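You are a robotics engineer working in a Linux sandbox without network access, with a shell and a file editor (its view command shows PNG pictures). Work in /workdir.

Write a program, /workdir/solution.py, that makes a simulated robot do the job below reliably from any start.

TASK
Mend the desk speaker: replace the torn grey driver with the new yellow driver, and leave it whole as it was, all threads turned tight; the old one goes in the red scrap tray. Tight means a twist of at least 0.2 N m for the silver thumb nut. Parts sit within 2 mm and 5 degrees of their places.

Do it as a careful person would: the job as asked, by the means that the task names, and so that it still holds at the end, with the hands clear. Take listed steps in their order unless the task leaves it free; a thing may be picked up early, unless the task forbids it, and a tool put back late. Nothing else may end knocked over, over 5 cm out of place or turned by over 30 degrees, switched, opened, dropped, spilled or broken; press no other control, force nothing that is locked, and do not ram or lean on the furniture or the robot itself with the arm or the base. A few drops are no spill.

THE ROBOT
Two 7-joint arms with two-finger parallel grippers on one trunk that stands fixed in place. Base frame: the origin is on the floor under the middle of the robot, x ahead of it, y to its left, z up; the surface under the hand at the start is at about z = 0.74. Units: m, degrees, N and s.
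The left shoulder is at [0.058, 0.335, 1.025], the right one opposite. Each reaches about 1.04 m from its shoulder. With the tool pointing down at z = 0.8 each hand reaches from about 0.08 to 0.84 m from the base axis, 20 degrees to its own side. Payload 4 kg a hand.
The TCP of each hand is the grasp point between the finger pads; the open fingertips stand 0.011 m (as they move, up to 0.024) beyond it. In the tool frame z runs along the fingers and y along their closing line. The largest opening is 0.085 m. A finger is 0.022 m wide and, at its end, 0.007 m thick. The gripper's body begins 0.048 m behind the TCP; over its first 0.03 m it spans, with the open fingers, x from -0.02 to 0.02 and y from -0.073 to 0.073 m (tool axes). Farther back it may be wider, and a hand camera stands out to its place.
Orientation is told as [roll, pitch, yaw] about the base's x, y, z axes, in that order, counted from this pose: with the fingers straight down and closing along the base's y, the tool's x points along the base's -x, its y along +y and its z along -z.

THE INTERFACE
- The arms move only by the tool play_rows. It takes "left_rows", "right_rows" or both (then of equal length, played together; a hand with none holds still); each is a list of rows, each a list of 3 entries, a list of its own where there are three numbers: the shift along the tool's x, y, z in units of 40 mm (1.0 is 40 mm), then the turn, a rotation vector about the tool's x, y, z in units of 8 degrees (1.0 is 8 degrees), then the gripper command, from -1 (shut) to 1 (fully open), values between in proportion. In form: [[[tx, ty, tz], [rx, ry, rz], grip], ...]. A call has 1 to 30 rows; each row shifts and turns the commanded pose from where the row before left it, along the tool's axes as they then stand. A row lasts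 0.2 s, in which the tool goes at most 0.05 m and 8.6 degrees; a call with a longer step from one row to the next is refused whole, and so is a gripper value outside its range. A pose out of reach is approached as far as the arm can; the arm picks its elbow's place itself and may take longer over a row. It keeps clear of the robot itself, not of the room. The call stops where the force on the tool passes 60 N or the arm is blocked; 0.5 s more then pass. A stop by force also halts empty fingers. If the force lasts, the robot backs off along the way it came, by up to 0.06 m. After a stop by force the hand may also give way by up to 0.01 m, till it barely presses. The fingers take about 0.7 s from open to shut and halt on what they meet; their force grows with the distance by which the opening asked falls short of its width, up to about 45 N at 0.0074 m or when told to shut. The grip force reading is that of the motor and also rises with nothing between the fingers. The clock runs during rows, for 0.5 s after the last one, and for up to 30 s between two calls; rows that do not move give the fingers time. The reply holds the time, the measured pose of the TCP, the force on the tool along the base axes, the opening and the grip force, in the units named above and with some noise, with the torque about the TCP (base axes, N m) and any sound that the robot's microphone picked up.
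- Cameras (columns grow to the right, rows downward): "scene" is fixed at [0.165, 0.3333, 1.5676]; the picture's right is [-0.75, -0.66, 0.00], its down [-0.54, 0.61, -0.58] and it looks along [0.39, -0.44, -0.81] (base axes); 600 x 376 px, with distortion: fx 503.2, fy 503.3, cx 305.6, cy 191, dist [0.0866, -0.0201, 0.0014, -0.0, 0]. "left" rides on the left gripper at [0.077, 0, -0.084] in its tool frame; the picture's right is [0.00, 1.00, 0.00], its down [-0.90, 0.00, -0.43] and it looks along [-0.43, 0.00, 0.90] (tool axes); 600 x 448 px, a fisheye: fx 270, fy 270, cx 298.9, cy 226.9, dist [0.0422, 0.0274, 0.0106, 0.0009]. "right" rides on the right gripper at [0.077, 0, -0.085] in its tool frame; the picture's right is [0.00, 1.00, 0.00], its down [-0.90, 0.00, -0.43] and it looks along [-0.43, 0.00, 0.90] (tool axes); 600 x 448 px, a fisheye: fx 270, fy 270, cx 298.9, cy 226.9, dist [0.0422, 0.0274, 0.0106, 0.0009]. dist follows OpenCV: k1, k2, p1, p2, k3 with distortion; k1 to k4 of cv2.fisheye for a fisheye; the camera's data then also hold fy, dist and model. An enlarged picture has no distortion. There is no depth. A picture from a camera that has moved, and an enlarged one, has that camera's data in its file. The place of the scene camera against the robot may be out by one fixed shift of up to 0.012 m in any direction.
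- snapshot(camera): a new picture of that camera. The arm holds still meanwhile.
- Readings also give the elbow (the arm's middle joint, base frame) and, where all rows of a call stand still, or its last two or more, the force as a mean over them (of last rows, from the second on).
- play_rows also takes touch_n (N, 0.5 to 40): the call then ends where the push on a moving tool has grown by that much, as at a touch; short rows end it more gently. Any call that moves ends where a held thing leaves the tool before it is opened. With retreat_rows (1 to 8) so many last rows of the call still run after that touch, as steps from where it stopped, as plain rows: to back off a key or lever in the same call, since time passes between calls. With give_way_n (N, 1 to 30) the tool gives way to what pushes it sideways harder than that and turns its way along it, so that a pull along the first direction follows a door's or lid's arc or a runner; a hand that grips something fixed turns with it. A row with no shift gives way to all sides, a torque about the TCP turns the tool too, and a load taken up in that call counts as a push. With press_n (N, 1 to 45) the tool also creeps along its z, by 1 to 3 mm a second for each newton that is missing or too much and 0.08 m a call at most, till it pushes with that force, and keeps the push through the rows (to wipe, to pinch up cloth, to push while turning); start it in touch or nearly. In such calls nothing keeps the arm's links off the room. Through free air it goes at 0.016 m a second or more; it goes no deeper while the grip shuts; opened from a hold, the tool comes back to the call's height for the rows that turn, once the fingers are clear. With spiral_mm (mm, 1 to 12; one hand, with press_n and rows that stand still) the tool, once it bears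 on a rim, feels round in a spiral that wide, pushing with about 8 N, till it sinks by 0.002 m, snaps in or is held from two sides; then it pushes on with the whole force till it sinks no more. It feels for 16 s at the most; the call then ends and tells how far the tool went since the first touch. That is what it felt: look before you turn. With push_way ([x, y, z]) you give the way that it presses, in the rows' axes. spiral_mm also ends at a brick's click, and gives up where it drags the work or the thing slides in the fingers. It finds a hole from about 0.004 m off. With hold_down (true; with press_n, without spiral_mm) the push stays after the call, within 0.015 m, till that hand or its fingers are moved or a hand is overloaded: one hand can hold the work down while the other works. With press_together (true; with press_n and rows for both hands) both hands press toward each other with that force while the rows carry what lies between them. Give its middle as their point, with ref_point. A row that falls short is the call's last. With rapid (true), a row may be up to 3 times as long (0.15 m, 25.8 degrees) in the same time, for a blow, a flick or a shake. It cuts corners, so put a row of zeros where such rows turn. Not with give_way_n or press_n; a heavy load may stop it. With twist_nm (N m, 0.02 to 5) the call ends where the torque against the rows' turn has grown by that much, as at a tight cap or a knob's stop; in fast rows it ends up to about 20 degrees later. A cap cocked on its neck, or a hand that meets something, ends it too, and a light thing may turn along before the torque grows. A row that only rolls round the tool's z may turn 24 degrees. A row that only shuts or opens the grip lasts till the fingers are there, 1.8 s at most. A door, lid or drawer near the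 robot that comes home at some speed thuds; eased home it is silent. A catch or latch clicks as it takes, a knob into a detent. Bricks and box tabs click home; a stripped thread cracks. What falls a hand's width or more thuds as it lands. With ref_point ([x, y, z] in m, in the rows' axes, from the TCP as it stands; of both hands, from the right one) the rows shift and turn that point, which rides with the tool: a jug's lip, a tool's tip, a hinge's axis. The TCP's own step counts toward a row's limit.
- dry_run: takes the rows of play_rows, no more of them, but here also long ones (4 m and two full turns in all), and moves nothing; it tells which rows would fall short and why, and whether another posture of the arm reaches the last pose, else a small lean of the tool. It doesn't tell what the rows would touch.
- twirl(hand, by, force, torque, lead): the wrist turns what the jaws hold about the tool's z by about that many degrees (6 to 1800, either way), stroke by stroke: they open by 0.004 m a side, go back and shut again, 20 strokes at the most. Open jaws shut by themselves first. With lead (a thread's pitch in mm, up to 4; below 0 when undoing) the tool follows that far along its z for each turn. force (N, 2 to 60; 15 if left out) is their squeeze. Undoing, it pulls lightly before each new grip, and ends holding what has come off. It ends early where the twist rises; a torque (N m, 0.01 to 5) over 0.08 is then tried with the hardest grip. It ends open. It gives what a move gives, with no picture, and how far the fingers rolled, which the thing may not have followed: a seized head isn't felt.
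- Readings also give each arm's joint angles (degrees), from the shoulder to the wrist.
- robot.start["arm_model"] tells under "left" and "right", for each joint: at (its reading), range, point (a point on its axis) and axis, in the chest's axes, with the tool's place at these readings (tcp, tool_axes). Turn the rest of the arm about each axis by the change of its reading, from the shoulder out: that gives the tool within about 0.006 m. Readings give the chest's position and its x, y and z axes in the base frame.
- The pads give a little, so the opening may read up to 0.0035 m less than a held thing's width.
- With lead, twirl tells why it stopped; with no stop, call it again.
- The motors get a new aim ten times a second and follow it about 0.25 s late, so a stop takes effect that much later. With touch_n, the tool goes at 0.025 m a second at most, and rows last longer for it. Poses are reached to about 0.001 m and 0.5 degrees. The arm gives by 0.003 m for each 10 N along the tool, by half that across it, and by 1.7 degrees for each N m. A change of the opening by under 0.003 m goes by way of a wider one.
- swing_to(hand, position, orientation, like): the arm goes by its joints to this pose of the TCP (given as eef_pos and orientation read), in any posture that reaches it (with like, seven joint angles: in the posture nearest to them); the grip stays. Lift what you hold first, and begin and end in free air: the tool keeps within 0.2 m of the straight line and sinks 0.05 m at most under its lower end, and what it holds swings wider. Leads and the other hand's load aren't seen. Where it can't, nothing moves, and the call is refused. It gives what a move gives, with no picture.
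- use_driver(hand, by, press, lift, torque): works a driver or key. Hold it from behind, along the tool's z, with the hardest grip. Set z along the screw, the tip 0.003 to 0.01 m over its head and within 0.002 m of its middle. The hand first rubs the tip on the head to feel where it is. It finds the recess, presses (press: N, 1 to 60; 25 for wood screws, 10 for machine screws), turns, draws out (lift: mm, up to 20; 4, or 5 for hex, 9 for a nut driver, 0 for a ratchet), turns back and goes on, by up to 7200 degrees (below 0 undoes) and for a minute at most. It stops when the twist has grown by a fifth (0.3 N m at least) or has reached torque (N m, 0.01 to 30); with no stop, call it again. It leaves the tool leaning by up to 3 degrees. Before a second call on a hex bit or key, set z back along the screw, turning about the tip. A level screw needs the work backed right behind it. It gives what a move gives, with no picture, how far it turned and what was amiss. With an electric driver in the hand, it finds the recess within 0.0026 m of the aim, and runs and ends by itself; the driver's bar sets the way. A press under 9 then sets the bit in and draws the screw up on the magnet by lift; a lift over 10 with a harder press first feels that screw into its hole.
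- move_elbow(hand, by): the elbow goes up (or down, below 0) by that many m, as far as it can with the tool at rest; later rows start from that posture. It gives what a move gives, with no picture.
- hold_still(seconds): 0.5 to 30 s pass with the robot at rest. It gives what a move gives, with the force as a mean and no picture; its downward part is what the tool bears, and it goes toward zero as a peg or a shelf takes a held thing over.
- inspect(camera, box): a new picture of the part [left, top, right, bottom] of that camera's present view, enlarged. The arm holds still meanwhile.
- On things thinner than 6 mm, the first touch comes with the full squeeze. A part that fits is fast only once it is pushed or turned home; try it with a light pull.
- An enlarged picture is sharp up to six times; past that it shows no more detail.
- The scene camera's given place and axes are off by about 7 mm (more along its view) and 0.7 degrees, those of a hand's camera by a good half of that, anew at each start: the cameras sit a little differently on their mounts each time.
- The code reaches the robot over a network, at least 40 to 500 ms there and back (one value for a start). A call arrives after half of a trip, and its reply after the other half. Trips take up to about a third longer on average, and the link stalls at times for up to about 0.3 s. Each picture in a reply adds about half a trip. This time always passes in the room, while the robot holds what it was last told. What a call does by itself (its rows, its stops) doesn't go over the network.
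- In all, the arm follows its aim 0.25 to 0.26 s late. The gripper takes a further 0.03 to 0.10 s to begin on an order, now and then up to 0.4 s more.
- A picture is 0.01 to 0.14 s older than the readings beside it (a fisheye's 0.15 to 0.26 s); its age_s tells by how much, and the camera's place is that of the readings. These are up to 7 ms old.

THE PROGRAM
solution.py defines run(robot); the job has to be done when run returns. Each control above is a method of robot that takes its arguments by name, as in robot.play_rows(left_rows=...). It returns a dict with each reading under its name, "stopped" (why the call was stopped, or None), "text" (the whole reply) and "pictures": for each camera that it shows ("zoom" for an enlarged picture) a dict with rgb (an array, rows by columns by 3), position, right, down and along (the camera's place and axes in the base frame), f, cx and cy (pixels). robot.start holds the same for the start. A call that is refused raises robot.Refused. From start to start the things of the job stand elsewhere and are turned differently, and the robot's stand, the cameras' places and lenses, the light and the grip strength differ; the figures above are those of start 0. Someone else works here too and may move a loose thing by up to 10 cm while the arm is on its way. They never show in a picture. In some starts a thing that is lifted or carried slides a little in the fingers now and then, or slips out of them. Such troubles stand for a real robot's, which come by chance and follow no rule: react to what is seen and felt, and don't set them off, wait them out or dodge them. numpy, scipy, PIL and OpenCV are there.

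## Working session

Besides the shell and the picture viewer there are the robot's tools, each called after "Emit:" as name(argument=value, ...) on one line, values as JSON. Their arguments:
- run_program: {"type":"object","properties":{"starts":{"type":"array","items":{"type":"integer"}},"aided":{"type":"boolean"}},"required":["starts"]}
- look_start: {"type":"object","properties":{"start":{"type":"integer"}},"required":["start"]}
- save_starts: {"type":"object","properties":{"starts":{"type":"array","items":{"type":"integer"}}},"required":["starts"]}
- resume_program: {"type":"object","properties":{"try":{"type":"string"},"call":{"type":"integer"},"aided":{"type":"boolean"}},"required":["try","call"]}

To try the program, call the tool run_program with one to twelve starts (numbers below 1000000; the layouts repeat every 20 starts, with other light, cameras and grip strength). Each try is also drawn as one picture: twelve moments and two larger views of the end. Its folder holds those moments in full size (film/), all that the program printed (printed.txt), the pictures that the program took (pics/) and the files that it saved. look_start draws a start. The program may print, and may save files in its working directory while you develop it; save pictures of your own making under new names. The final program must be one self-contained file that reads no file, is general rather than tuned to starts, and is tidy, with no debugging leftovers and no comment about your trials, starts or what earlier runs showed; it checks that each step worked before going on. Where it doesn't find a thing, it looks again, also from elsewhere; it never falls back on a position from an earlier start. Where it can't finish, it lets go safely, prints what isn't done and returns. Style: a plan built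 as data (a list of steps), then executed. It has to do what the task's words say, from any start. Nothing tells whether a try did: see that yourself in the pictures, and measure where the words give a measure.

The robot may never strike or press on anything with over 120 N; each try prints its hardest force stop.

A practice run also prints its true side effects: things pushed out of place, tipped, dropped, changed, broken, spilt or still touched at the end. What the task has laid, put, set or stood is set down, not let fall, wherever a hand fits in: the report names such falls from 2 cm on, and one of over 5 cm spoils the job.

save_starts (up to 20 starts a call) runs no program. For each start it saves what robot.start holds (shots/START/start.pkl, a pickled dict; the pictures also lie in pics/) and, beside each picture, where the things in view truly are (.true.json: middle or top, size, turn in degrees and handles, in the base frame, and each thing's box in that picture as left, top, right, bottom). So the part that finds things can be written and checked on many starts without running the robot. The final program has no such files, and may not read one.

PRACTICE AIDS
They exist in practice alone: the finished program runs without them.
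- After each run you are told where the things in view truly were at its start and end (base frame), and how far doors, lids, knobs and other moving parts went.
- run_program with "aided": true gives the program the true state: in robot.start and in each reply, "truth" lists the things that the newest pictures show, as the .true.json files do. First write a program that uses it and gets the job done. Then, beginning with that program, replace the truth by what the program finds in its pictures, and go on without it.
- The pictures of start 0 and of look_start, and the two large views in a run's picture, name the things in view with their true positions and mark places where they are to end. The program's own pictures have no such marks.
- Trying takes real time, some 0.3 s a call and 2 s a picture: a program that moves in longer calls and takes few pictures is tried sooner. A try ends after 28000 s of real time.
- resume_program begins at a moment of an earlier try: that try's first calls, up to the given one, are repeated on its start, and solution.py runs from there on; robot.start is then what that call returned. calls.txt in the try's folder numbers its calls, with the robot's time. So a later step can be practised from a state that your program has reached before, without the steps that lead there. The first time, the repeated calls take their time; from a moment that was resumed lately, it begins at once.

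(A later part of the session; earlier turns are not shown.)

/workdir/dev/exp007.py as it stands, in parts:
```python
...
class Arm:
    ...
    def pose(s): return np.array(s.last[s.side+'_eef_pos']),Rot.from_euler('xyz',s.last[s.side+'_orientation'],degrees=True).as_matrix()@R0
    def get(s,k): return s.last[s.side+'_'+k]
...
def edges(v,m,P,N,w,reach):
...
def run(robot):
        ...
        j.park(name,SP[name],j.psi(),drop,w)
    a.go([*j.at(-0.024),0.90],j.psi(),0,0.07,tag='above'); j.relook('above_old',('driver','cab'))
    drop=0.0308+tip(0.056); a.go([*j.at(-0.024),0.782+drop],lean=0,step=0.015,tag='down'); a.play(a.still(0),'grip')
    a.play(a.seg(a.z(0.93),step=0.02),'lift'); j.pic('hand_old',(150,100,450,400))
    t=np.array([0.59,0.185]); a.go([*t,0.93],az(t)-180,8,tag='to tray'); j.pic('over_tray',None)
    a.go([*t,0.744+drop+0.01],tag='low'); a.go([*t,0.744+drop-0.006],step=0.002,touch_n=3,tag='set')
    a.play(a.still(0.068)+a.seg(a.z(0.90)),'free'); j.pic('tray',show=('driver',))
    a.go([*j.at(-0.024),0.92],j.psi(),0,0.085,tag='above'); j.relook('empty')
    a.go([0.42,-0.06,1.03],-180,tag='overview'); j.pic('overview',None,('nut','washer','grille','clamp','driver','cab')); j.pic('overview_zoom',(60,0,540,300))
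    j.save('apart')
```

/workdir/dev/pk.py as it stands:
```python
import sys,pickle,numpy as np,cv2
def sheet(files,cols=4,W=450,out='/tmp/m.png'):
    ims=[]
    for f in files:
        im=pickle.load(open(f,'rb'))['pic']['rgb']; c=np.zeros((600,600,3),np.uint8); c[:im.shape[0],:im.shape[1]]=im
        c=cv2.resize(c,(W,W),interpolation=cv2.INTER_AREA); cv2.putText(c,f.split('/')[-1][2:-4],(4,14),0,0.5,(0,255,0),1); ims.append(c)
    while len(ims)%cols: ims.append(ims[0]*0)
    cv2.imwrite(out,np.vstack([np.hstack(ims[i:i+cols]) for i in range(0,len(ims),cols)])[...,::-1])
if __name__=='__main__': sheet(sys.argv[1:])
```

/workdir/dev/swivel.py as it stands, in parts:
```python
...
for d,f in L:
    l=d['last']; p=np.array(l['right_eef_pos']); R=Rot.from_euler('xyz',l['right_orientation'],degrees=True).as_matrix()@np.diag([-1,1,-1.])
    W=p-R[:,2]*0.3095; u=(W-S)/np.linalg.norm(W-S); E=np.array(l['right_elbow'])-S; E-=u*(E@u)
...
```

Emit:
resume_program(try="runs/007_start0", call=133, aided=true)

```text
start 0: the program ran to its end; ended at 373 s after 41 calls; force stops 1, the hardest at 64 N; side effects: none; picture: runs/008_start0/film.png
truly, at the start (base frame, m): wooden speaker cabinet middle [0.513, -0.054, 0.796], turned -93.0 degrees; new yellow driver middle [0.542, -0.27, 0.758], turned -107.0 degrees; black clamp plate middle [0.514, -0.03, 0.82], turned -93.0 degrees; silver grille middle [0.514, -0.03, 0.826], turned -93.0 degrees; red rubber washer middle [0.516, 0.017, 0.835], turned -93.0 degrees; red rubber washer middle [0.511, -0.077, 0.835], turned -93.0 degrees; silver thumb nut middle [0.516, 0.017, 0.847], turned -93.0 degrees; silver thumb nut middle [0.511, -0.077, 0.847], turned -93.0 degrees; torn grey driver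 middle [0.514, -0.03, 0.8], turned -93.0 degrees; scrap top [0.61, 0.205, 0.744], turned -90.0 degrees; red scrap tray middle [0.61, 0.205, 0.755], turned -90.0 degrees; desk speaker leaflet middle [0.716, -0.103, 0.873], turned -89.0 degrees; red silicone pad middle [0.425, 0.405, 0.744], turned 0.0 degrees; press plate middle [0.595, 0.415, 0.757], turned -90.0 degrees; yellow buffer middle [0.442, 0.55, 0.746], turned -90.0 degrees; black thumb nut middle [0.382, 0.539, 0.747], turned -90.0 degrees
truly, at the end (base frame, m): wooden speaker cabinet middle [0.516, -0.056, 0.796], turned -92.0 degrees; new yellow driver middle [0.542, -0.27, 0.758], turned -107.0 degrees; black clamp plate middle [0.599, 0.188, 0.763], turned -135.0 degrees; silver grille middle [0.387, 0.111, 0.745], turned -93.0 degrees; red rubber washer middle [0.439, -0.29, 0.744], turned -86.0 degrees; red rubber washer middle [0.439, -0.24, 0.744], turned -84.0 degrees; silver thumb nut middle [0.39, -0.27, 0.747], turned 132.0 degrees; silver thumb nut middle [0.389, -0.22, 0.747], turned 130.0 degrees; torn grey driver middle [0.517, -0.033, 0.8], turned -92.0 degrees; scrap top [0.61, 0.205, 0.744], turned -90.0 degrees; desk speaker leaflet middle [0.716, -0.103, 0.873], turned -89.0 degrees; red silicone pad middle [0.425, 0.405, 0.744], turned 0.0 degrees; black thumb nut middle [0.382, 0.539, 0.747], turned -90.0 degrees; yellow buffer middle [0.442, 0.55, 0.746], turned -90.0 degrees; black thumb nut middle [0.382, 0.601, 0.747], turned -90.0 degrees; yellow buffer middle [0.442, 0.605, 0.746], turned -90.0 degrees
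56.0 [ 0.4504 -0.2018  0.9179] err [ 0.4 -1.8 -2.1] [-0.1  0.  -0.1] F [1.1, 0.5, -0.2] Tz 0.01 gap 0.0852 0.1 j7 56.2 elb -0.3111  
right     357.5 [ 0.4497 -0.2504  0.8476] err [-0.3 -0.4 -2.4] [-0.1  0.  -0.1] F [0.3, 0.5, -0.4] Tz 0.02 gap 0.0852 0.1 j7 61.1 elb -0.3208  
[0.2589, -0.3208, 1.3963] [4.0, 28.3, -10.2, 111.9, 7.6, 40.5, 61.1]
right     358.9 [ 0.4492 -0.2     0.9176] err [-0.8  0.  -2.4] [-0.1  0.  -0.1] F [0.0, 0.3, 0.0] Tz -0.02 gap 0.0852 0.0 j7 55.7 elb -0.3089  
[0.2187, -0.3089, 1.4136] [9.4, 22.8, -12.1, 104.2, 5.9, 53.6, 55.7]
roll      360.5 [ 0.4488 -0.1996  0.9182] err [-1.2  0.4 -1.8] [ 0.   0.  -0.3] F [0.4, 0.3, 0.2] Tz -0.01 gap 0.0852 0.0 j7 30.1 elb -0.2494  
[0.1999, -0.2494, 1.4133] [32.2, 22.3, 18.7, 105.1, -8.7, 54.0, 30.1]
roll      362.0 [ 0.4496 -0.2003  0.9184] err [-0.4 -0.3 -1.6] [-0.2 -0.2 -0.4] F [0.4, 0.4, -0.5] Tz 0.01 gap 0.0852 0.1 j7 5.5 elb -0.1781  
[0.1835, -0.1781, 1.3972] [52.9, 27.1, 49.0, 105.9, -23.8, 57.7, 5.5]
roll      363.6 [ 0.4499 -0.1998  0.918 ] err [-0.1  0.2 -2. ] [-0.3 -0.2 -0.1] F [0.4, -0.6, 0.6] Tz -0.01 gap 0.0852 0.0 j7 -15.0 elb -0.0773  
[0.1822, -0.0773, 1.3396] [66.4, 40.7, 77.7, 106.1, -42.6, 69.6, -15.0]
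roll      365.1 [ 0.4494 -0.1997  0.9181] err [-0.6  0.3 -1.9] [-0.2  0.1 -0.1] F [-0.3, -0.5, -0.2] Tz -0.02 gap 0.0852 0.0 j7 -38.7 elb 0.0058  
[0.2135, 0.0058, 1.225] [67.8, 60.5, 100.8, 106.0, -58.5, 91.0, -38.7]
roll      366.8 [ 0.4487 -0.1998  0.9188] err [-1.3  0.2 -1.2] [-0.3  0.1 -0.1] F [0.9, 0.0, -0.3] Tz -0.01 gap 0.0852 0.0 j7 -74.3 elb 0.0227  
[0.227, 0.0227, 1.1808] [66.3, 67.4, 108.0, 106.0, -62.6, 99.5, -74.3]
roll      368.4 [ 0.449  -0.1994  0.9184] err [-1.   0.6 -1.6] [-0.2  0.2 -0.4] F [0.7, 0.0, 0.2] Tz 0.0 gap 0.0852 0.0 j7 -48.7 elb -0.0436  
[0.1879, -0.0436, 1.3041] [68.1, 47.6, 86.7, 106.0, -49.0, 76.9, -48.7]
roll      369.9 [ 0.449  -0.1995  0.9183] err [-1.   0.5 -1.7] [-0.2  0.1 -0.1] F [0.3, 0.2, -0.4] Tz -0.03 gap 0.0852 0.1 j7 -27.5 elb -0.1474  
[0.1797, -0.1474, 1.3857] [58.9, 31.0, 59.7, 105.8, -30.4, 61.2, -27.5]
roll      371.5 [ 0.4497 -0.2005  0.9184] err [-0.3 -0.5 -1.6] [-0.2  0.  -0.3] F [0.1, 0.2, 0.3] Tz -0.01 gap 0.0852 0.0 j7 -4.6 elb -0.2246  
[0.1913, -0.2246, 1.4141] [40.2, 23.5, 29.9, 105.2, -13.7, 55.0, -4.6]
roll      373.1 [ 0.4496 -0.2002  0.9183] err [-0.4 -0.2 -1.7] [-0.3  0.  -0.2] F [-0.7, -0.1, 0.6] Tz 0.01 gap 0.0852 0.0 j7 21.1 elb -0.2875  
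[0.2123, -0.2875, 1.4149] [18.1, 22.1, -0.4, 104.3, 0.5, 53.7, 21.1]
```

```bash
cd /workdir; cut -c1-200 runs/008_start0/printed.txt | head -n 45; ls runs/008_start0; head -n 5 runs/008_start0/calls.txt
```

```text
still     308.5 [ 0.4244 -0.0648  1.022 ] err [ 4.2 -4.7 -8. ] [ 0.8  0.3 -0.1] F [-0.4, 0.4, 0.9] Tz -0.05 gap 0.0852 0.1 j7 -48.2 elb -0.3022  
still     309.4 [ 0.4244 -0.0648  1.0221] err [ 4.2 -4.7 -7.9] [ 0.8  0.3 -0.1] F [-0.3, -0.4, 0.1] Tz 0.02 gap 0.0852 0.1 j7 -48.2 elb -0.3022  
fast      311.6 [0.4986 0.0491 0.9201] err [-1.4 -0.9  0.1] [-0.1 -0.2 -0.2] F [0.2, -0.2, 0.3] Tz 0.01 gap 0.0852 0.0 j7 -55.6 elb -0.2021  
still     313.2 [0.498  0.0493 0.9185] err [-2.  -0.7 -1.5] [-0.2 -0.1 -0.2] F [0.3, -1.0, 0.7] Tz 0.01 gap 0.0852 0.0 j7 -55.6 elb -0.2009  
still     314.1 [0.498  0.0494 0.9185] err [-2.  -0.6 -1.5] [-0.2 -0.1 -0.2] F [-0.3, 0.2, 0.6] Tz 0.03 gap 0.0852 0.2 j7 -55.6 elb -0.2009  
still     315.1 [0.498  0.0494 0.9185] err [-2.  -0.6 -1.5] [-0.2 -0.1 -0.2] F [0.0, 0.4, 0.3] Tz 0.0 gap 0.0852 0.0 j7 -55.6 elb -0.2009  
fast      317.6 [ 0.4191 -0.1519  0.9198] err [-0.9 -1.9 -0.2] [ 0.1  0.  -0.2] F [0.7, -0.5, 0.4] Tz -0.03 gap 0.0852 0.1 j7 -103.6 elb -0.2977  
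still     318.5 [ 0.4193 -0.1514  0.9199] err [-0.7 -1.4 -0.1] [ 0.   0.  -0.1] F [0.2, 0.3, -0.7] Tz 0.01 gap 0.0852 0.1 j7 -103.6 elb -0.2977  
still     319.4 [ 0.4193 -0.1515  0.9199] err [-0.7 -1.5 -0.1] [-0.   0.1 -0.1] F [0.6, 0.2, -0.1] Tz -0.01 gap 0.0852 0.0 j7 -103.6 elb -0.2977  
still     320.3 [ 0.4193 -0.1514  0.9199] err [-0.7 -1.4 -0.1] [ 0.   0.  -0.1] F [-0.3, -0.5, 0.6] Tz 0.01 gap 0.0852 0.1 j7 -103.6 elb -0.2977  
fast      325.1 [ 0.5198 -0.0499  0.8985] err [-0.2  0.1 -1.5] [-0.3  0.1 -0.3] F [0.3, 0.7, 0.2] Tz -0.01 gap 0.0852 0.1 j7 28.8 elb -0.3056  
still     326.0 [ 0.5198 -0.0499  0.899 ] err [-0.2  0.1 -1. ] [-0.3  0.  -0.4] F [-0.7, -0.9, -0.5] Tz -0.03 gap 0.0852 0.1 j7 28.7 elb -0.3042  
still     326.9 [ 0.5198 -0.0499  0.899 ] err [-0.2  0.1 -1. ] [-0.3  0.  -0.4] F [0.1, 0.1, 0.4] Tz 0.01 gap 0.0852 0.1 j7 28.7 elb -0.3042  
still     327.8 [ 0.5198 -0.0499  0.899 ] err [-0.2  0.1 -1. ] [-0.3  0.  -0.4] F [0.4, 0.0, -1.0] Tz 0.02 gap 0.0852 0.0 j7 28.6 elb -0.3042  
fast+3    331.5 [0.4995 0.0495 0.9188] err [-0.5 -0.5 -1.2] [-0.1  0.2 -0.2] F [0.4, 0.3, -0.1] Tz -0.02 gap 0.0852 0.1 j7 -54.4 elb -0.196  
still     332.6 [0.4996 0.0494 0.9188] err [-0.4 -0.6 -1.2] [-0.1  0.2 -0.2] F [-0.7, 0.1, 0.5] Tz -0.02 gap 0.0852 0.0 j7 -54.4 elb -0.196  
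fast+3    335.6 [ 0.4188 -0.1493  0.9179] err [-1.2  0.7 -2.1] [-0.2  0.2 -0.1] F [-0.6, -0.3, 0.5] Tz 0.0 gap 0.0852 0.1 j7 -103.0 elb -0.2892  
still     336.7 [ 0.4187 -0.1493  0.9178] err [-1.3  0.7 -2.2] [-0.2  0.2 -0.1] F [0.2, 1.0, 0.5] Tz -0.01 gap 0.0852 0.1 j7 -103.0 elb -0.2892  
fast+3    342.2 [ 0.5197 -0.0502  0.8977] err [-0.3 -0.2 -2.3] [-0.3  0.3 -0.2] F [0.0, -0.6, -0.1] Tz 0.01 gap 0.0852 0.1 j7 29.1 elb -0.305  
still     343.3 [ 0.5197 -0.0502  0.8979] err [-0.3 -0.2 -2.1] [-0.3  0.2 -0.3] F [0.6, -0.1, 0.3] Tz 0.01 gap 0.0852 0.1 j7 29.1 elb -0.305  
small     344.4 [ 0.521  -0.0505  0.8978] err [ 0.  -0.5 -2.2] [-0.3  0.3 -0.3] F [0.3, 0.2, 0.3] Tz 0.02 gap 0.0852 0.1 j7 29.2 elb -0.3052  
small     345.4 [ 0.5218 -0.0509  0.8978] err [-0.2 -0.9 -2.2] [-0.3  0.2 -0.3] F [-0.1, 0.4, -0.2] Tz -0.01 gap 0.0852 0.1 j7 29.3 elb -0.3049  
small     346.5 [ 0.5208 -0.0504  0.8976] err [-0.2 -0.4 -2.4] [-0.3  0.3 -0.2] F [-0.4, 0.0, 0.4] Tz 0.02 gap 0.0852 0.0 j7 29.2 elb -0.3071  
small     347.6 [ 0.5209 -0.0504  0.8976] err [-0.1 -0.9 -2.4] [-0.3  0.3 -0.3] F [-0.4, -0.1, -0.1] Tz -0.01 gap 0.0852 0.1 j7 29.2 elb -0.3071  
small     348.6 [ 0.5211 -0.0488  0.8978] err [ 0.1  0.2 -2.2] [-0.3  0.3 -0.3] F [1.0, 0.3, 0.6] Tz 0.02 gap 0.0852 0.2 j7 29.2 elb -0.3053  
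small     349.7 [ 0.5202 -0.0509  0.8978] err [-0.8  0.1 -2.2] [-0.3  0.3 -0.2] F [-0.6, -0.6, -0.3] Tz -0.02 gap 0.0852 0.1 j7 29.2 elb -0.3088  
small     350.8 [ 0.5203 -0.0508  0.8977] err [-0.7  0.2 -1.3] [-0.3  0.3 -0.3] F [-0.7, 0.3, 0.3] Tz -0.01 gap 0.0852 0.0 j7 29.2 elb -0.3049  
right     352.7 [ 0.4504 -0.2016  0.9176] err [ 0.4 -1.6 -2.4] [-0.  -0.1 -0.1] F [1.1, 0.6, 0.1] Tz -0.02 gap 0.0852 0.0 j7 31.1 elb -0.4112  
[0.2717, -0.4112, 1.3772] [-19.1, 33.6, -56.0, 103.2, 31.8, 60.6, 31.1]
time: 355.1
left_eef_pos: [0.331, 0.4205, 1.0783]
left_orientation: [0.0, 0.0, 0.0]
left_ft_force: [0.1, 0.1, 0.5]
left_wrist_torque: [0.03, 0.0, -0.02]
left_finger_gap: 0.0851
left_grasp_force: 0.0
left_joint angles: [-90.4, 32.4, -110.5, 102.2, 30.1, 90.2, 156.7]
left_elbow: [0.0441, 0.5495, 1.385
355.1 [0.2213, -0.3111, 1.4152] [9.5, 22.8, -11.7, 104.0, 5.7, 53.7, 56.3]
still     356.0 [ 0.4504 -0.2018  0.9179] err [ 0.4 -1.8 -2.1] [-0.1  0.  -0.1] F [1.1, 0.5, -0.2] Tz 0.01 gap 0.0852 0.1 j7 56.2 elb -0.3111  
right     357.5 [ 0.4497 -0.2504  0.8476] err [-0.3 -0.4 -2.4] [-0.1  0.  -0.1] F [0.3, 0.5, -0.4] Tz 0.02 gap 0.0852 0.1 j7 61.1 elb -0.3208  
[0.2589, -0.3208, 1.3963] [4.0, 28.3, -10.2, 111.9, 7.6, 40.5, 61.1]
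right     358.9 [ 0.4492 -0.2     0.9176] err [-0.8  0.  -2.4] [-0.1  0.  -0.1] F [0.0, 0.3, 0.0] Tz -0.02 gap 0.0852 0.0 j7 55.7 elb -0.3089  
[0.2187, -0.3089, 1.4136] [9.4, 22.8, -12.1, 104.2, 5.9, 53.6, 55.7]
roll      360.5 [ 0.4488 -0.1996  0.9182] err [-1.2  0.4 -1.8] [ 0.   0.  -0.3] F [0.4, 0.3, 0.2] Tz -0.01 gap 0.0852 0.0 j7 30.1 elb -0.2494  
calls.txt
film
film.png
pics
printed.txt
solution.py
1 2.0 s play_rows
2 4.3 s play_rows
3 4.5 s inspect
4 6.9 s play_rows
5 7.0 s inspect
```

View /workdir/runs/008_start0/film.png

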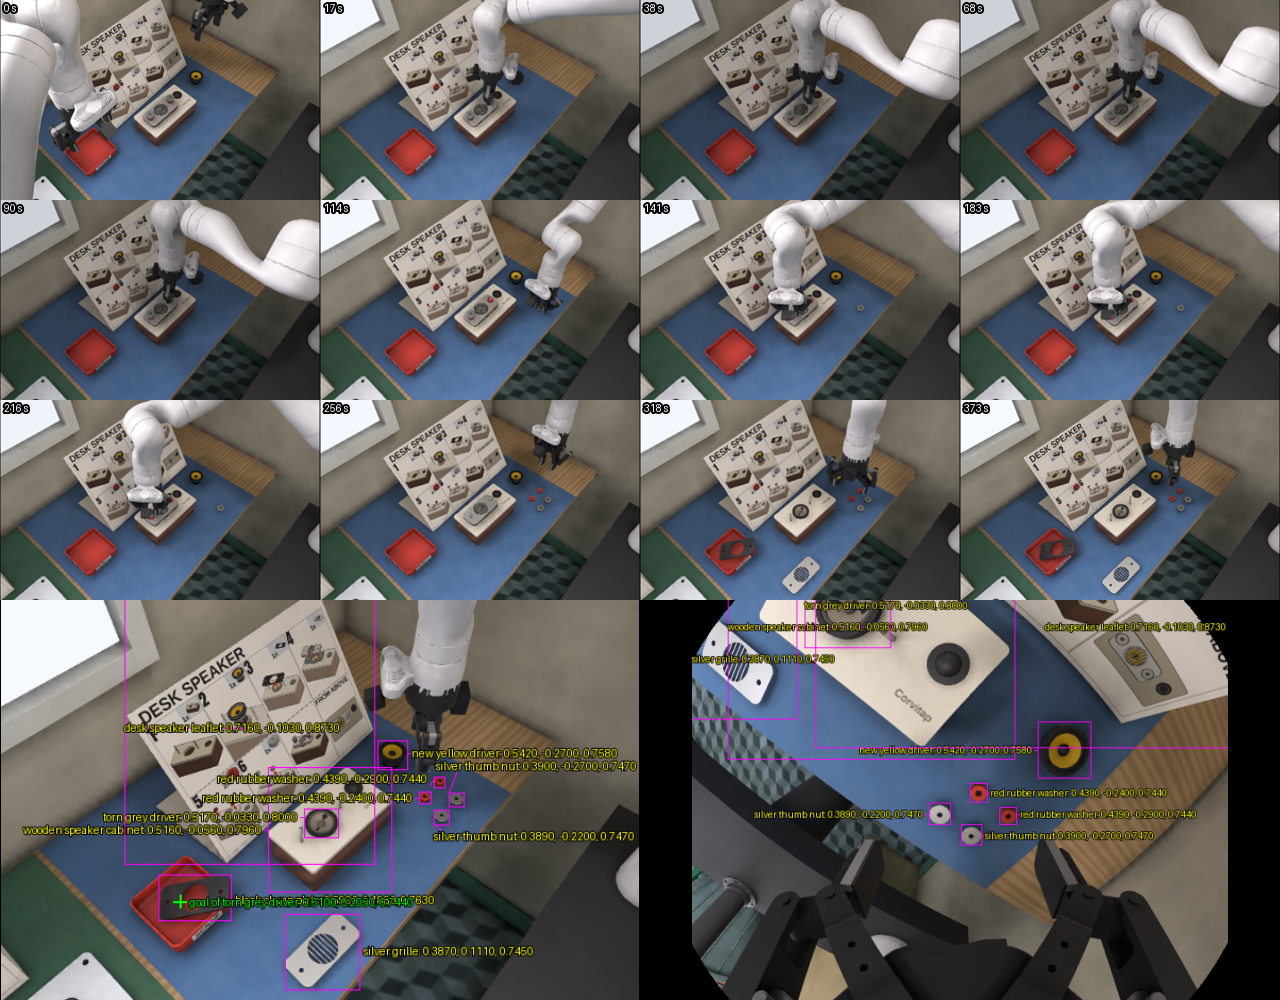

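```bash
cd /workdir && python dev/pk.py runs/007_start0/z_{above_nutA,hand_nutA,table_nutA,above_washA,hand_washA,table_washA,hand_grille,table_grille,hand_plate,table_plate,hand_old,empty}.pkl
```

```text
(no output)
```

View /tmp/m.png

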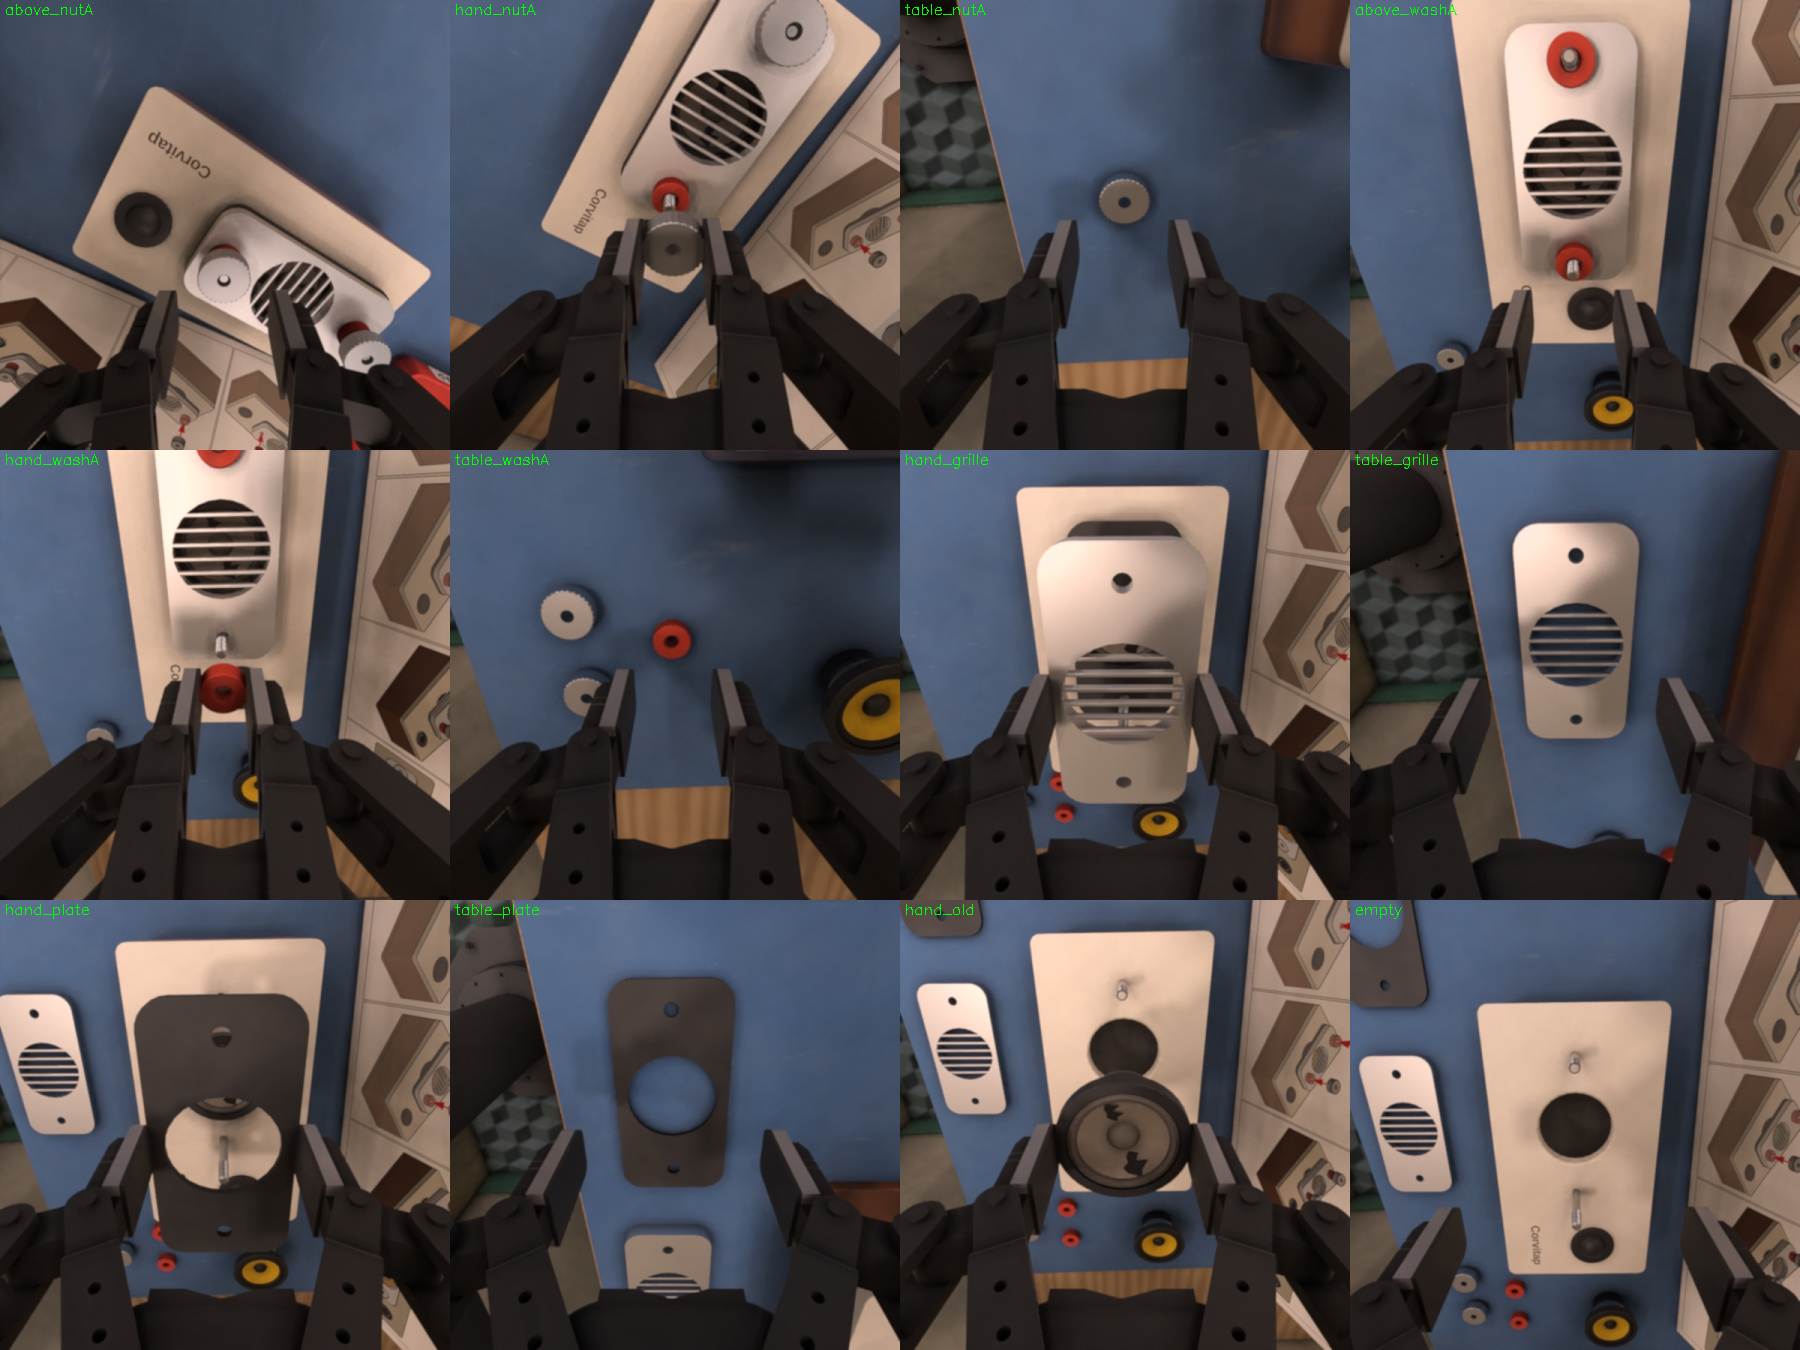

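```bash
mkdir -p /workdir/src && cd /workdir && cat > src/a_core.py <<'EOF'
import cv2
import numpy as np
from scipy.spatial.transform import Rotation

TABLE = 0.74
SHOULDER = np.array([0.058, -0.335])
TOOL_DOWN = np.diag([-1.0, 1.0, -1.0])


def turned(yaw, pitch=0.0, roll=0.0):
    return Rotation.from_euler("xyz", [roll, pitch, yaw], degrees=True).as_matrix()


def heading(degrees):
    return np.array([np.cos(np.radians(degrees)), np.sin(np.radians(degrees))])


def nearest(angle, to, period=360.0):
    """The angle, shifted by whole periods to lie closest to another."""
    return to + (angle - to + period / 2) % period - period / 2


def bearing(xy):
    """Direction of a place as seen from the right shoulder."""
    return np.degrees(np.arctan2(xy[1] - SHOULDER[1], xy[0] - SHOULDER[0]))


def fingertip(gap):
    """How far the fingertips stand beyond the TCP at an opening."""
    return np.interp(gap, [0, 0.024, 0.04, 0.058, 0.07, 0.085], [0.024, 0.0238, 0.0224, 0.0194, 0.0162, 0.0109])


# ---------------------------------------------------------------- outlines

def circle(radius, top, bottom=None, centre=(0, 0), hole=False, count=48):
    """Outline points as rows of x, y, normal x, normal y, top height, bottom height."""
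    normal = heading(np.arange(count) * 360 / count).T
    heights = np.tile([top, top if bottom is None else bottom], (count, 1))
    return np.hstack([normal * radius + centre, -normal if hole else normal, heights])


def oblong(length, width, corner, top, bottom, count=24):
    rows = []
    for sign in (1, -1):
        for t in np.linspace(-1, 1, count):
            rows.append([sign * length / 2, t * (width / 2 - corner), sign, 0, top, bottom])
            rows.append([t * (length / 2 - corner), sign * width / 2, 0, sign, top, bottom])
    return np.array(rows)


# ---------------------------------------------------------------- pictures

class View:
    """A picture of the hand camera, with the hand as it then stood."""

    def __init__(self, picture, tcp, tool, gap):
        self.data, self.tcp, self.tool, self.gap = picture, tcp, tool, gap
        self.rgb = cv2.GaussianBlur(picture["rgb"].astype(np.float32), (0, 0), 0.8)
        self.position = np.array(picture["position"])
        self.axes = Rotation.from_matrix(np.column_stack([picture[k] for k in ("right", "down", "along")])).as_matrix()

    def eye(self, mount):
        return self.position + self.axes @ mount[:3]

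    def project(self, points, mount):
        d = self.data
        local = (points - self.eye(mount)) @ (self.axes @ turned(mount[5], mount[4], mount[3]))
        if d.get("model") == "fisheye":
            radius = np.maximum(np.hypot(local[..., 0], local[..., 1]), 1e-9)
            angle = np.arctan2(radius, local[..., 2])
            scale = angle * np.polyval([*d["dist"][::-1], 1], angle ** 2) / radius
        else:
            scale = 1 / np.maximum(local[..., 2], 1e-3)
        return local[..., :2] * scale[..., None] * [d["f"], d.get("fy", d["f"])] + [d["cx"], d["cy"]]

    def shows(self, points, mount):
        """Which points lie in the picture and aren't behind the hand."""
        pixels = self.project(points, mount)
        seen = ((pixels > 4) & (pixels < np.array(self.rgb.shape[1::-1]) - 5)).all(-1)
        if self.data.get("model") == "fisheye":
            seen &= np.linalg.norm(pixels - [self.data["cx"], self.data["cy"]], axis=-1) < 0.95 * self.data["f"]
        eye = (self.eye(mount) - self.tcp) @ self.tool
        ray = (points - self.tcp) @ self.tool - eye
        for face in (0.013, 0.0, -0.013):
            share = (face - eye[0]) / np.minimum(ray[..., 0], -1e-9)
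            side = abs(eye[1] + share * ray[..., 1]) - self.gap / 2
            back = fingertip(self.gap) - eye[2] - share * ray[..., 2]
            finger = (back > -0.002) & (side > -0.002) & (side < 0.011 + np.maximum(0.25 * back, 1.6 * back - 0.03))
            seen &= ~((share < 1) & (finger | (back > fingertip(self.gap) + 0.042)))
        return seen

    def sample(self, pixels):
        pixels = pixels.astype(np.float32)
        return cv2.remap(self.rgb, pixels[..., 0], pixels[..., 1], cv2.INTER_LINEAR, borderMode=cv2.BORDER_REPLICATE)


def placed(points, pose):
    """Points of a thing in the base frame; a pose is x, y, z, roll, pitch, yaw."""
    return points @ turned(pose[5], pose[4], pose[3]).T + pose[:3]


def find_edges(view, outline, pose, mount, reach):
    """For each outline point in view, the strongest colour step across the silhouette within reach."""
    flat = np.zeros(len(outline))
    normal = np.column_stack([outline[:, 2:4], flat])
    points = outline[:, [0, 1, 4]]
    eye = (view.eye(mount) - pose[:3]) @ turned(pose[5], pose[4], pose[3])
    points[:, 2] = np.where(((eye - points) * normal).sum(1) > 0, outline[:, 5], outline[:, 4])
    keep = ~np.isnan(points[:, 2])
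    points, normal = points[keep], normal[keep]
    keep = view.shows(placed(points, pose), mount)
    points, normal = points[keep], normal[keep]
    if len(points) < 4:
        return None
    pixels = view.project(placed(points, pose), mount)
    tangent = view.project(placed(points + 1e-4 * np.cross([0, 0, 1], normal), pose), mount) - pixels
    across = tangent[:, ::-1] * [1, -1] / np.linalg.norm(tangent, axis=1, keepdims=True)
    scale = np.median(np.linalg.norm(tangent, axis=1)) / 1e-4
    half = int(np.ceil(2 * reach * scale)) + 3
    steps = np.arange(-half, half + 1) * 0.5
    profile = view.sample(pixels[:, None] + steps[None, :, None] * across[:, None])
    contrast = np.linalg.norm(profile[:, 4:] - profile[:, :-4], axis=2)
    steps = steps[2:-2]
    best = np.clip((contrast * (1 - 0.3 * (steps / steps[-1]) ** 2)).argmax(1), 1, len(steps) - 2)
    before, peak, after = (contrast[np.arange(len(best)), best + k] for k in (-1, 0, 1))
    shift = steps[best] + 0.25 * np.clip((before - after) / np.minimum(before - 2 * peak + after, -1e-6), -2, 2)
    sharp = (peak > 5) & (peak > 0.98 * np.maximum(before, after))
    return points, pixels + shift[:, None] * across, across, sharp, scale


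def fit(views, outline, pose, spread, mount, mount_spread=(0,) * 6, reaches=(0.004, 0.002, 0.001)):
    """Lay an outline on the edges in the views.

    The spreads say how far each number of the pose and of the camera's mount may be off.
    Gives the pose, the mount and the share of the outline that lies on an edge.
    """
    prior = np.array([*pose, *mount], float)
    sigma = np.array([*spread, *mount_spread], float)
    state, free, share = prior.copy(), np.flatnonzero(sigma), 0.0
    for reach in reaches:
        found = [(view, find_edges(view, outline, state[:6], state[6:], reach)) for view in views]
        found = [(view, *edges) for view, edges in found if edges]
        if not found:
            return prior[:6], prior[6:], 0.0

        def misfit(s):
            return np.concatenate([((view.project(placed(points, s[:6]), s[6:]) - pixels) * across).sum(1)
                                   for view, points, pixels, across, _, _ in found])

        sharp = np.concatenate([edges[4] for edges in found])
        width = max(0.35 * reach * np.mean([edges[5] for edges in found]), 0.6)
        miss = misfit(state)
        slope = np.column_stack([(misfit(state + np.eye(12)[k] * sigma[k] * 1e-3) - miss) * 1e3 for k in free])
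        offset, step = (state - prior)[free] / sigma[free], np.zeros(len(free))
        for softness in (2, 1.5, 1, 1, 1, 1):
            weight = sharp / (1 + ((miss + slope @ step) / (width * softness)) ** 2) / (2 * width) ** 2
            step = -np.linalg.solve(slope.T * weight @ slope + np.eye(len(free)), slope.T * weight @ miss + offset)
        state[free] += step * sigma[free]
        share = np.mean(sharp & (abs(misfit(state)) < 1.2))
    return state[:6], state[6:], share
EOF
cat > dev/t_fit.py <<'EOF'
import sys,pickle; sys.path.insert(0,'/workdir/src')
from a_core import *
np.set_printoptions(precision=4, suppress=True, linewidth=160)
def load(f):
    d=pickle.load(open(f,'rb')); l=d['last']
    o=l['right_orientation']
    v=View(d['pic'],np.array(l['right_eef_pos']),turned(o[2],o[1],o[0])@TOOL_DOWN,l['right_finger_gap']); v.truth=d['truth']; v.name=f.split('/')[-1][2:-4]; v.yaw=o[2]
    return v
def truth(v,name,near=None):
    c=[t for t in v.truth if name in t['name'] and 'centre' in t]
    if near is not None: c.sort(key=lambda t:np.linalg.norm(np.array(t['centre'][:2])-near[:2]))
    return c[0] if c else None
def draw(v,outline,pose,mount,K=2,im=None):
    if im is None:
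        im=cv2.resize(v.data['rgb'],None,fx=K,fy=K,interpolation=cv2.INTER_CUBIC); cv2.putText(im,v.name,(4,24),0,0.9,(0,255,0),2)
    e=find_edges(v,outline,pose,mount,0.001)
    if e:
        uv=v.project(placed(e[0],pose),mount)
        for a,b,n,s in zip(uv,e[1],e[2],e[3]):
            ok=s and abs((a-b)@n)<1.2
            cv2.circle(im,tuple(np.round(((a+.5)*K-.5)*8).astype(int)),12,(0,255,0) if ok else (255,0,255),-1,cv2.LINE_AA,3)
    return im
def sheet(ims,cols=3,W=600,out='/tmp/m.png'):
    ims=[cv2.resize(i,(W,int(W*i.shape[0]/i.shape[1])),interpolation=cv2.INTER_AREA) for i in ims]
    H=max(i.shape[0] for i in ims); ims=[np.pad(i,((0,H-i.shape[0]),(0,0),(0,0))) for i in ims]
    while len(ims)%cols: ims.append(ims[0]*0)
    cv2.imwrite(out,np.vstack([np.hstack(ims[i:i+cols]) for i in range(0,len(ims),cols)])[...,::-1])
if __name__=='__main__':
    R='/workdir/runs/007_start0/z_%s.pkl'
    CAB=np.vstack([oblong(.2,.11,.01,.072,np.nan),circle(.017,.0725,centre=(.071,.012))])
    V=[load(R%('cal%d'%i)) for i in range(4)]
    import time; t=time.time()
    p,m,s=fit(V,CAB,[.513,-.054,.74,0,0,-93],[.01,.01,0,0,0,3],np.zeros(6),[.004,.004,.006,.5,.5,.5],(.012,.008,.005,.003,.002,.001,.001))
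    print(p,m,s,time.time()-t)
    ims=[]
    O={'nut':(circle(.013,.014,0),.007),'wash':(circle(.01,.009,0),.0045),'grille':(oblong(.122,.057,.015,.009,0),.0045),'plate':(np.vstack([oblong(.122,.06,.015,.004,0),circle(.024,.004,0,hole=True)]),.002)}
    for tag,key,name in (('table_nutA','nut','silver thumb'),('table_nutB','nut','silver thumb'),('table_washA','wash','washer'),('table_washB','wash','washer'),('table_grille','grille','grille'),('table_plate','plate','clamp'),('hand_nutA','nut','silver thumb'),('hand_nutB','nut','silver thumb'),('hand_washA','wash','washer'),('hand_washB','wash','washer'),('hand_grille','grille','grille'),('hand_plate','plate','clamp')):
        v=load(R%tag); t=truth(v,name,v.tcp); o,h=O[key]
        p0=np.array([*t['centre'],0,0,t['yaw']]); p0[2]-=h
        if 'table' in tag: p0[2]=.74
        p,_,s=fit([v],o,p0,[.005,.005,0,0,0,3 if key in('grille','plate') else 0],m)
        print(tag,(p-p0)[:3]*1e3,(p-p0)[3:],round(s,2)); ims.append(draw(v,o,p,m)[150:1050,150:1050])
    sheet(ims,4,450)
    # occlusion mask
    ims=[]
    for tag in ('above_nutA','hand_washA','table_grille','overview'):
        v=load(R%tag); xs=np.arange(-.3,.3,.001); P=np.stack(np.broadcast_arrays(xs[:,None]+v.tcp[0],xs[None]+v.tcp[1],.74),-1)
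        im=v.sample(v.project(P,m)).astype(np.uint8); sh=v.shows(P,m); im[~sh]=im[~sh]//2+np.array([0,90,0],np.uint8); ims.append(im)
    sheet(ims,4,450,'/tmp/m2.png')
EOF
python dev/t_fit.py
```

```text
[  0.5128  -0.0539   0.74     0.       0.     -93.4879] [ 0.0006  0.0024 -0.0094  0.4429 -0.52    0.6504] 0.8215686274509804 0.03542900085449219
table_nutA [-0.6567 -2.1615  0.    ] [0. 0. 0.] 0.83
table_nutB [ 0.1119 -1.8414  0.    ] [0. 0. 0.] 0.81
table_washA [ 0.3677 -1.5999  0.    ] [0. 0. 0.] 0.94
table_washB [-0.4212 -1.5316  0.    ] [0. 0. 0.] 0.94
table_grille [ 0.3513 -2.4531  0.    ] [ 0.     0.    -0.702] 0.81
table_plate [ 0.1758 -2.4776  0.    ] [ 0.     0.    -0.552] 0.64
hand_nutA [ 1.1854 -1.8737  0.    ] [0. 0. 0.] 0.61
hand_nutB [ 2.0391 -1.8875  0.    ] [0. 0. 0.] 0.36
hand_washA [ 0.064  -1.5036  0.    ] [0. 0. 0.] 0.65
hand_washB [-0.0186 -2.7971  0.    ] [0. 0. 0.] 0.68
hand_grille [ 0.1003 -1.4306  0.    ] [ 0.      0.     -0.3841] 0.62
hand_plate [-0.4198 -1.3324  0.    ] [0.     0.     0.0502] 0.45
```

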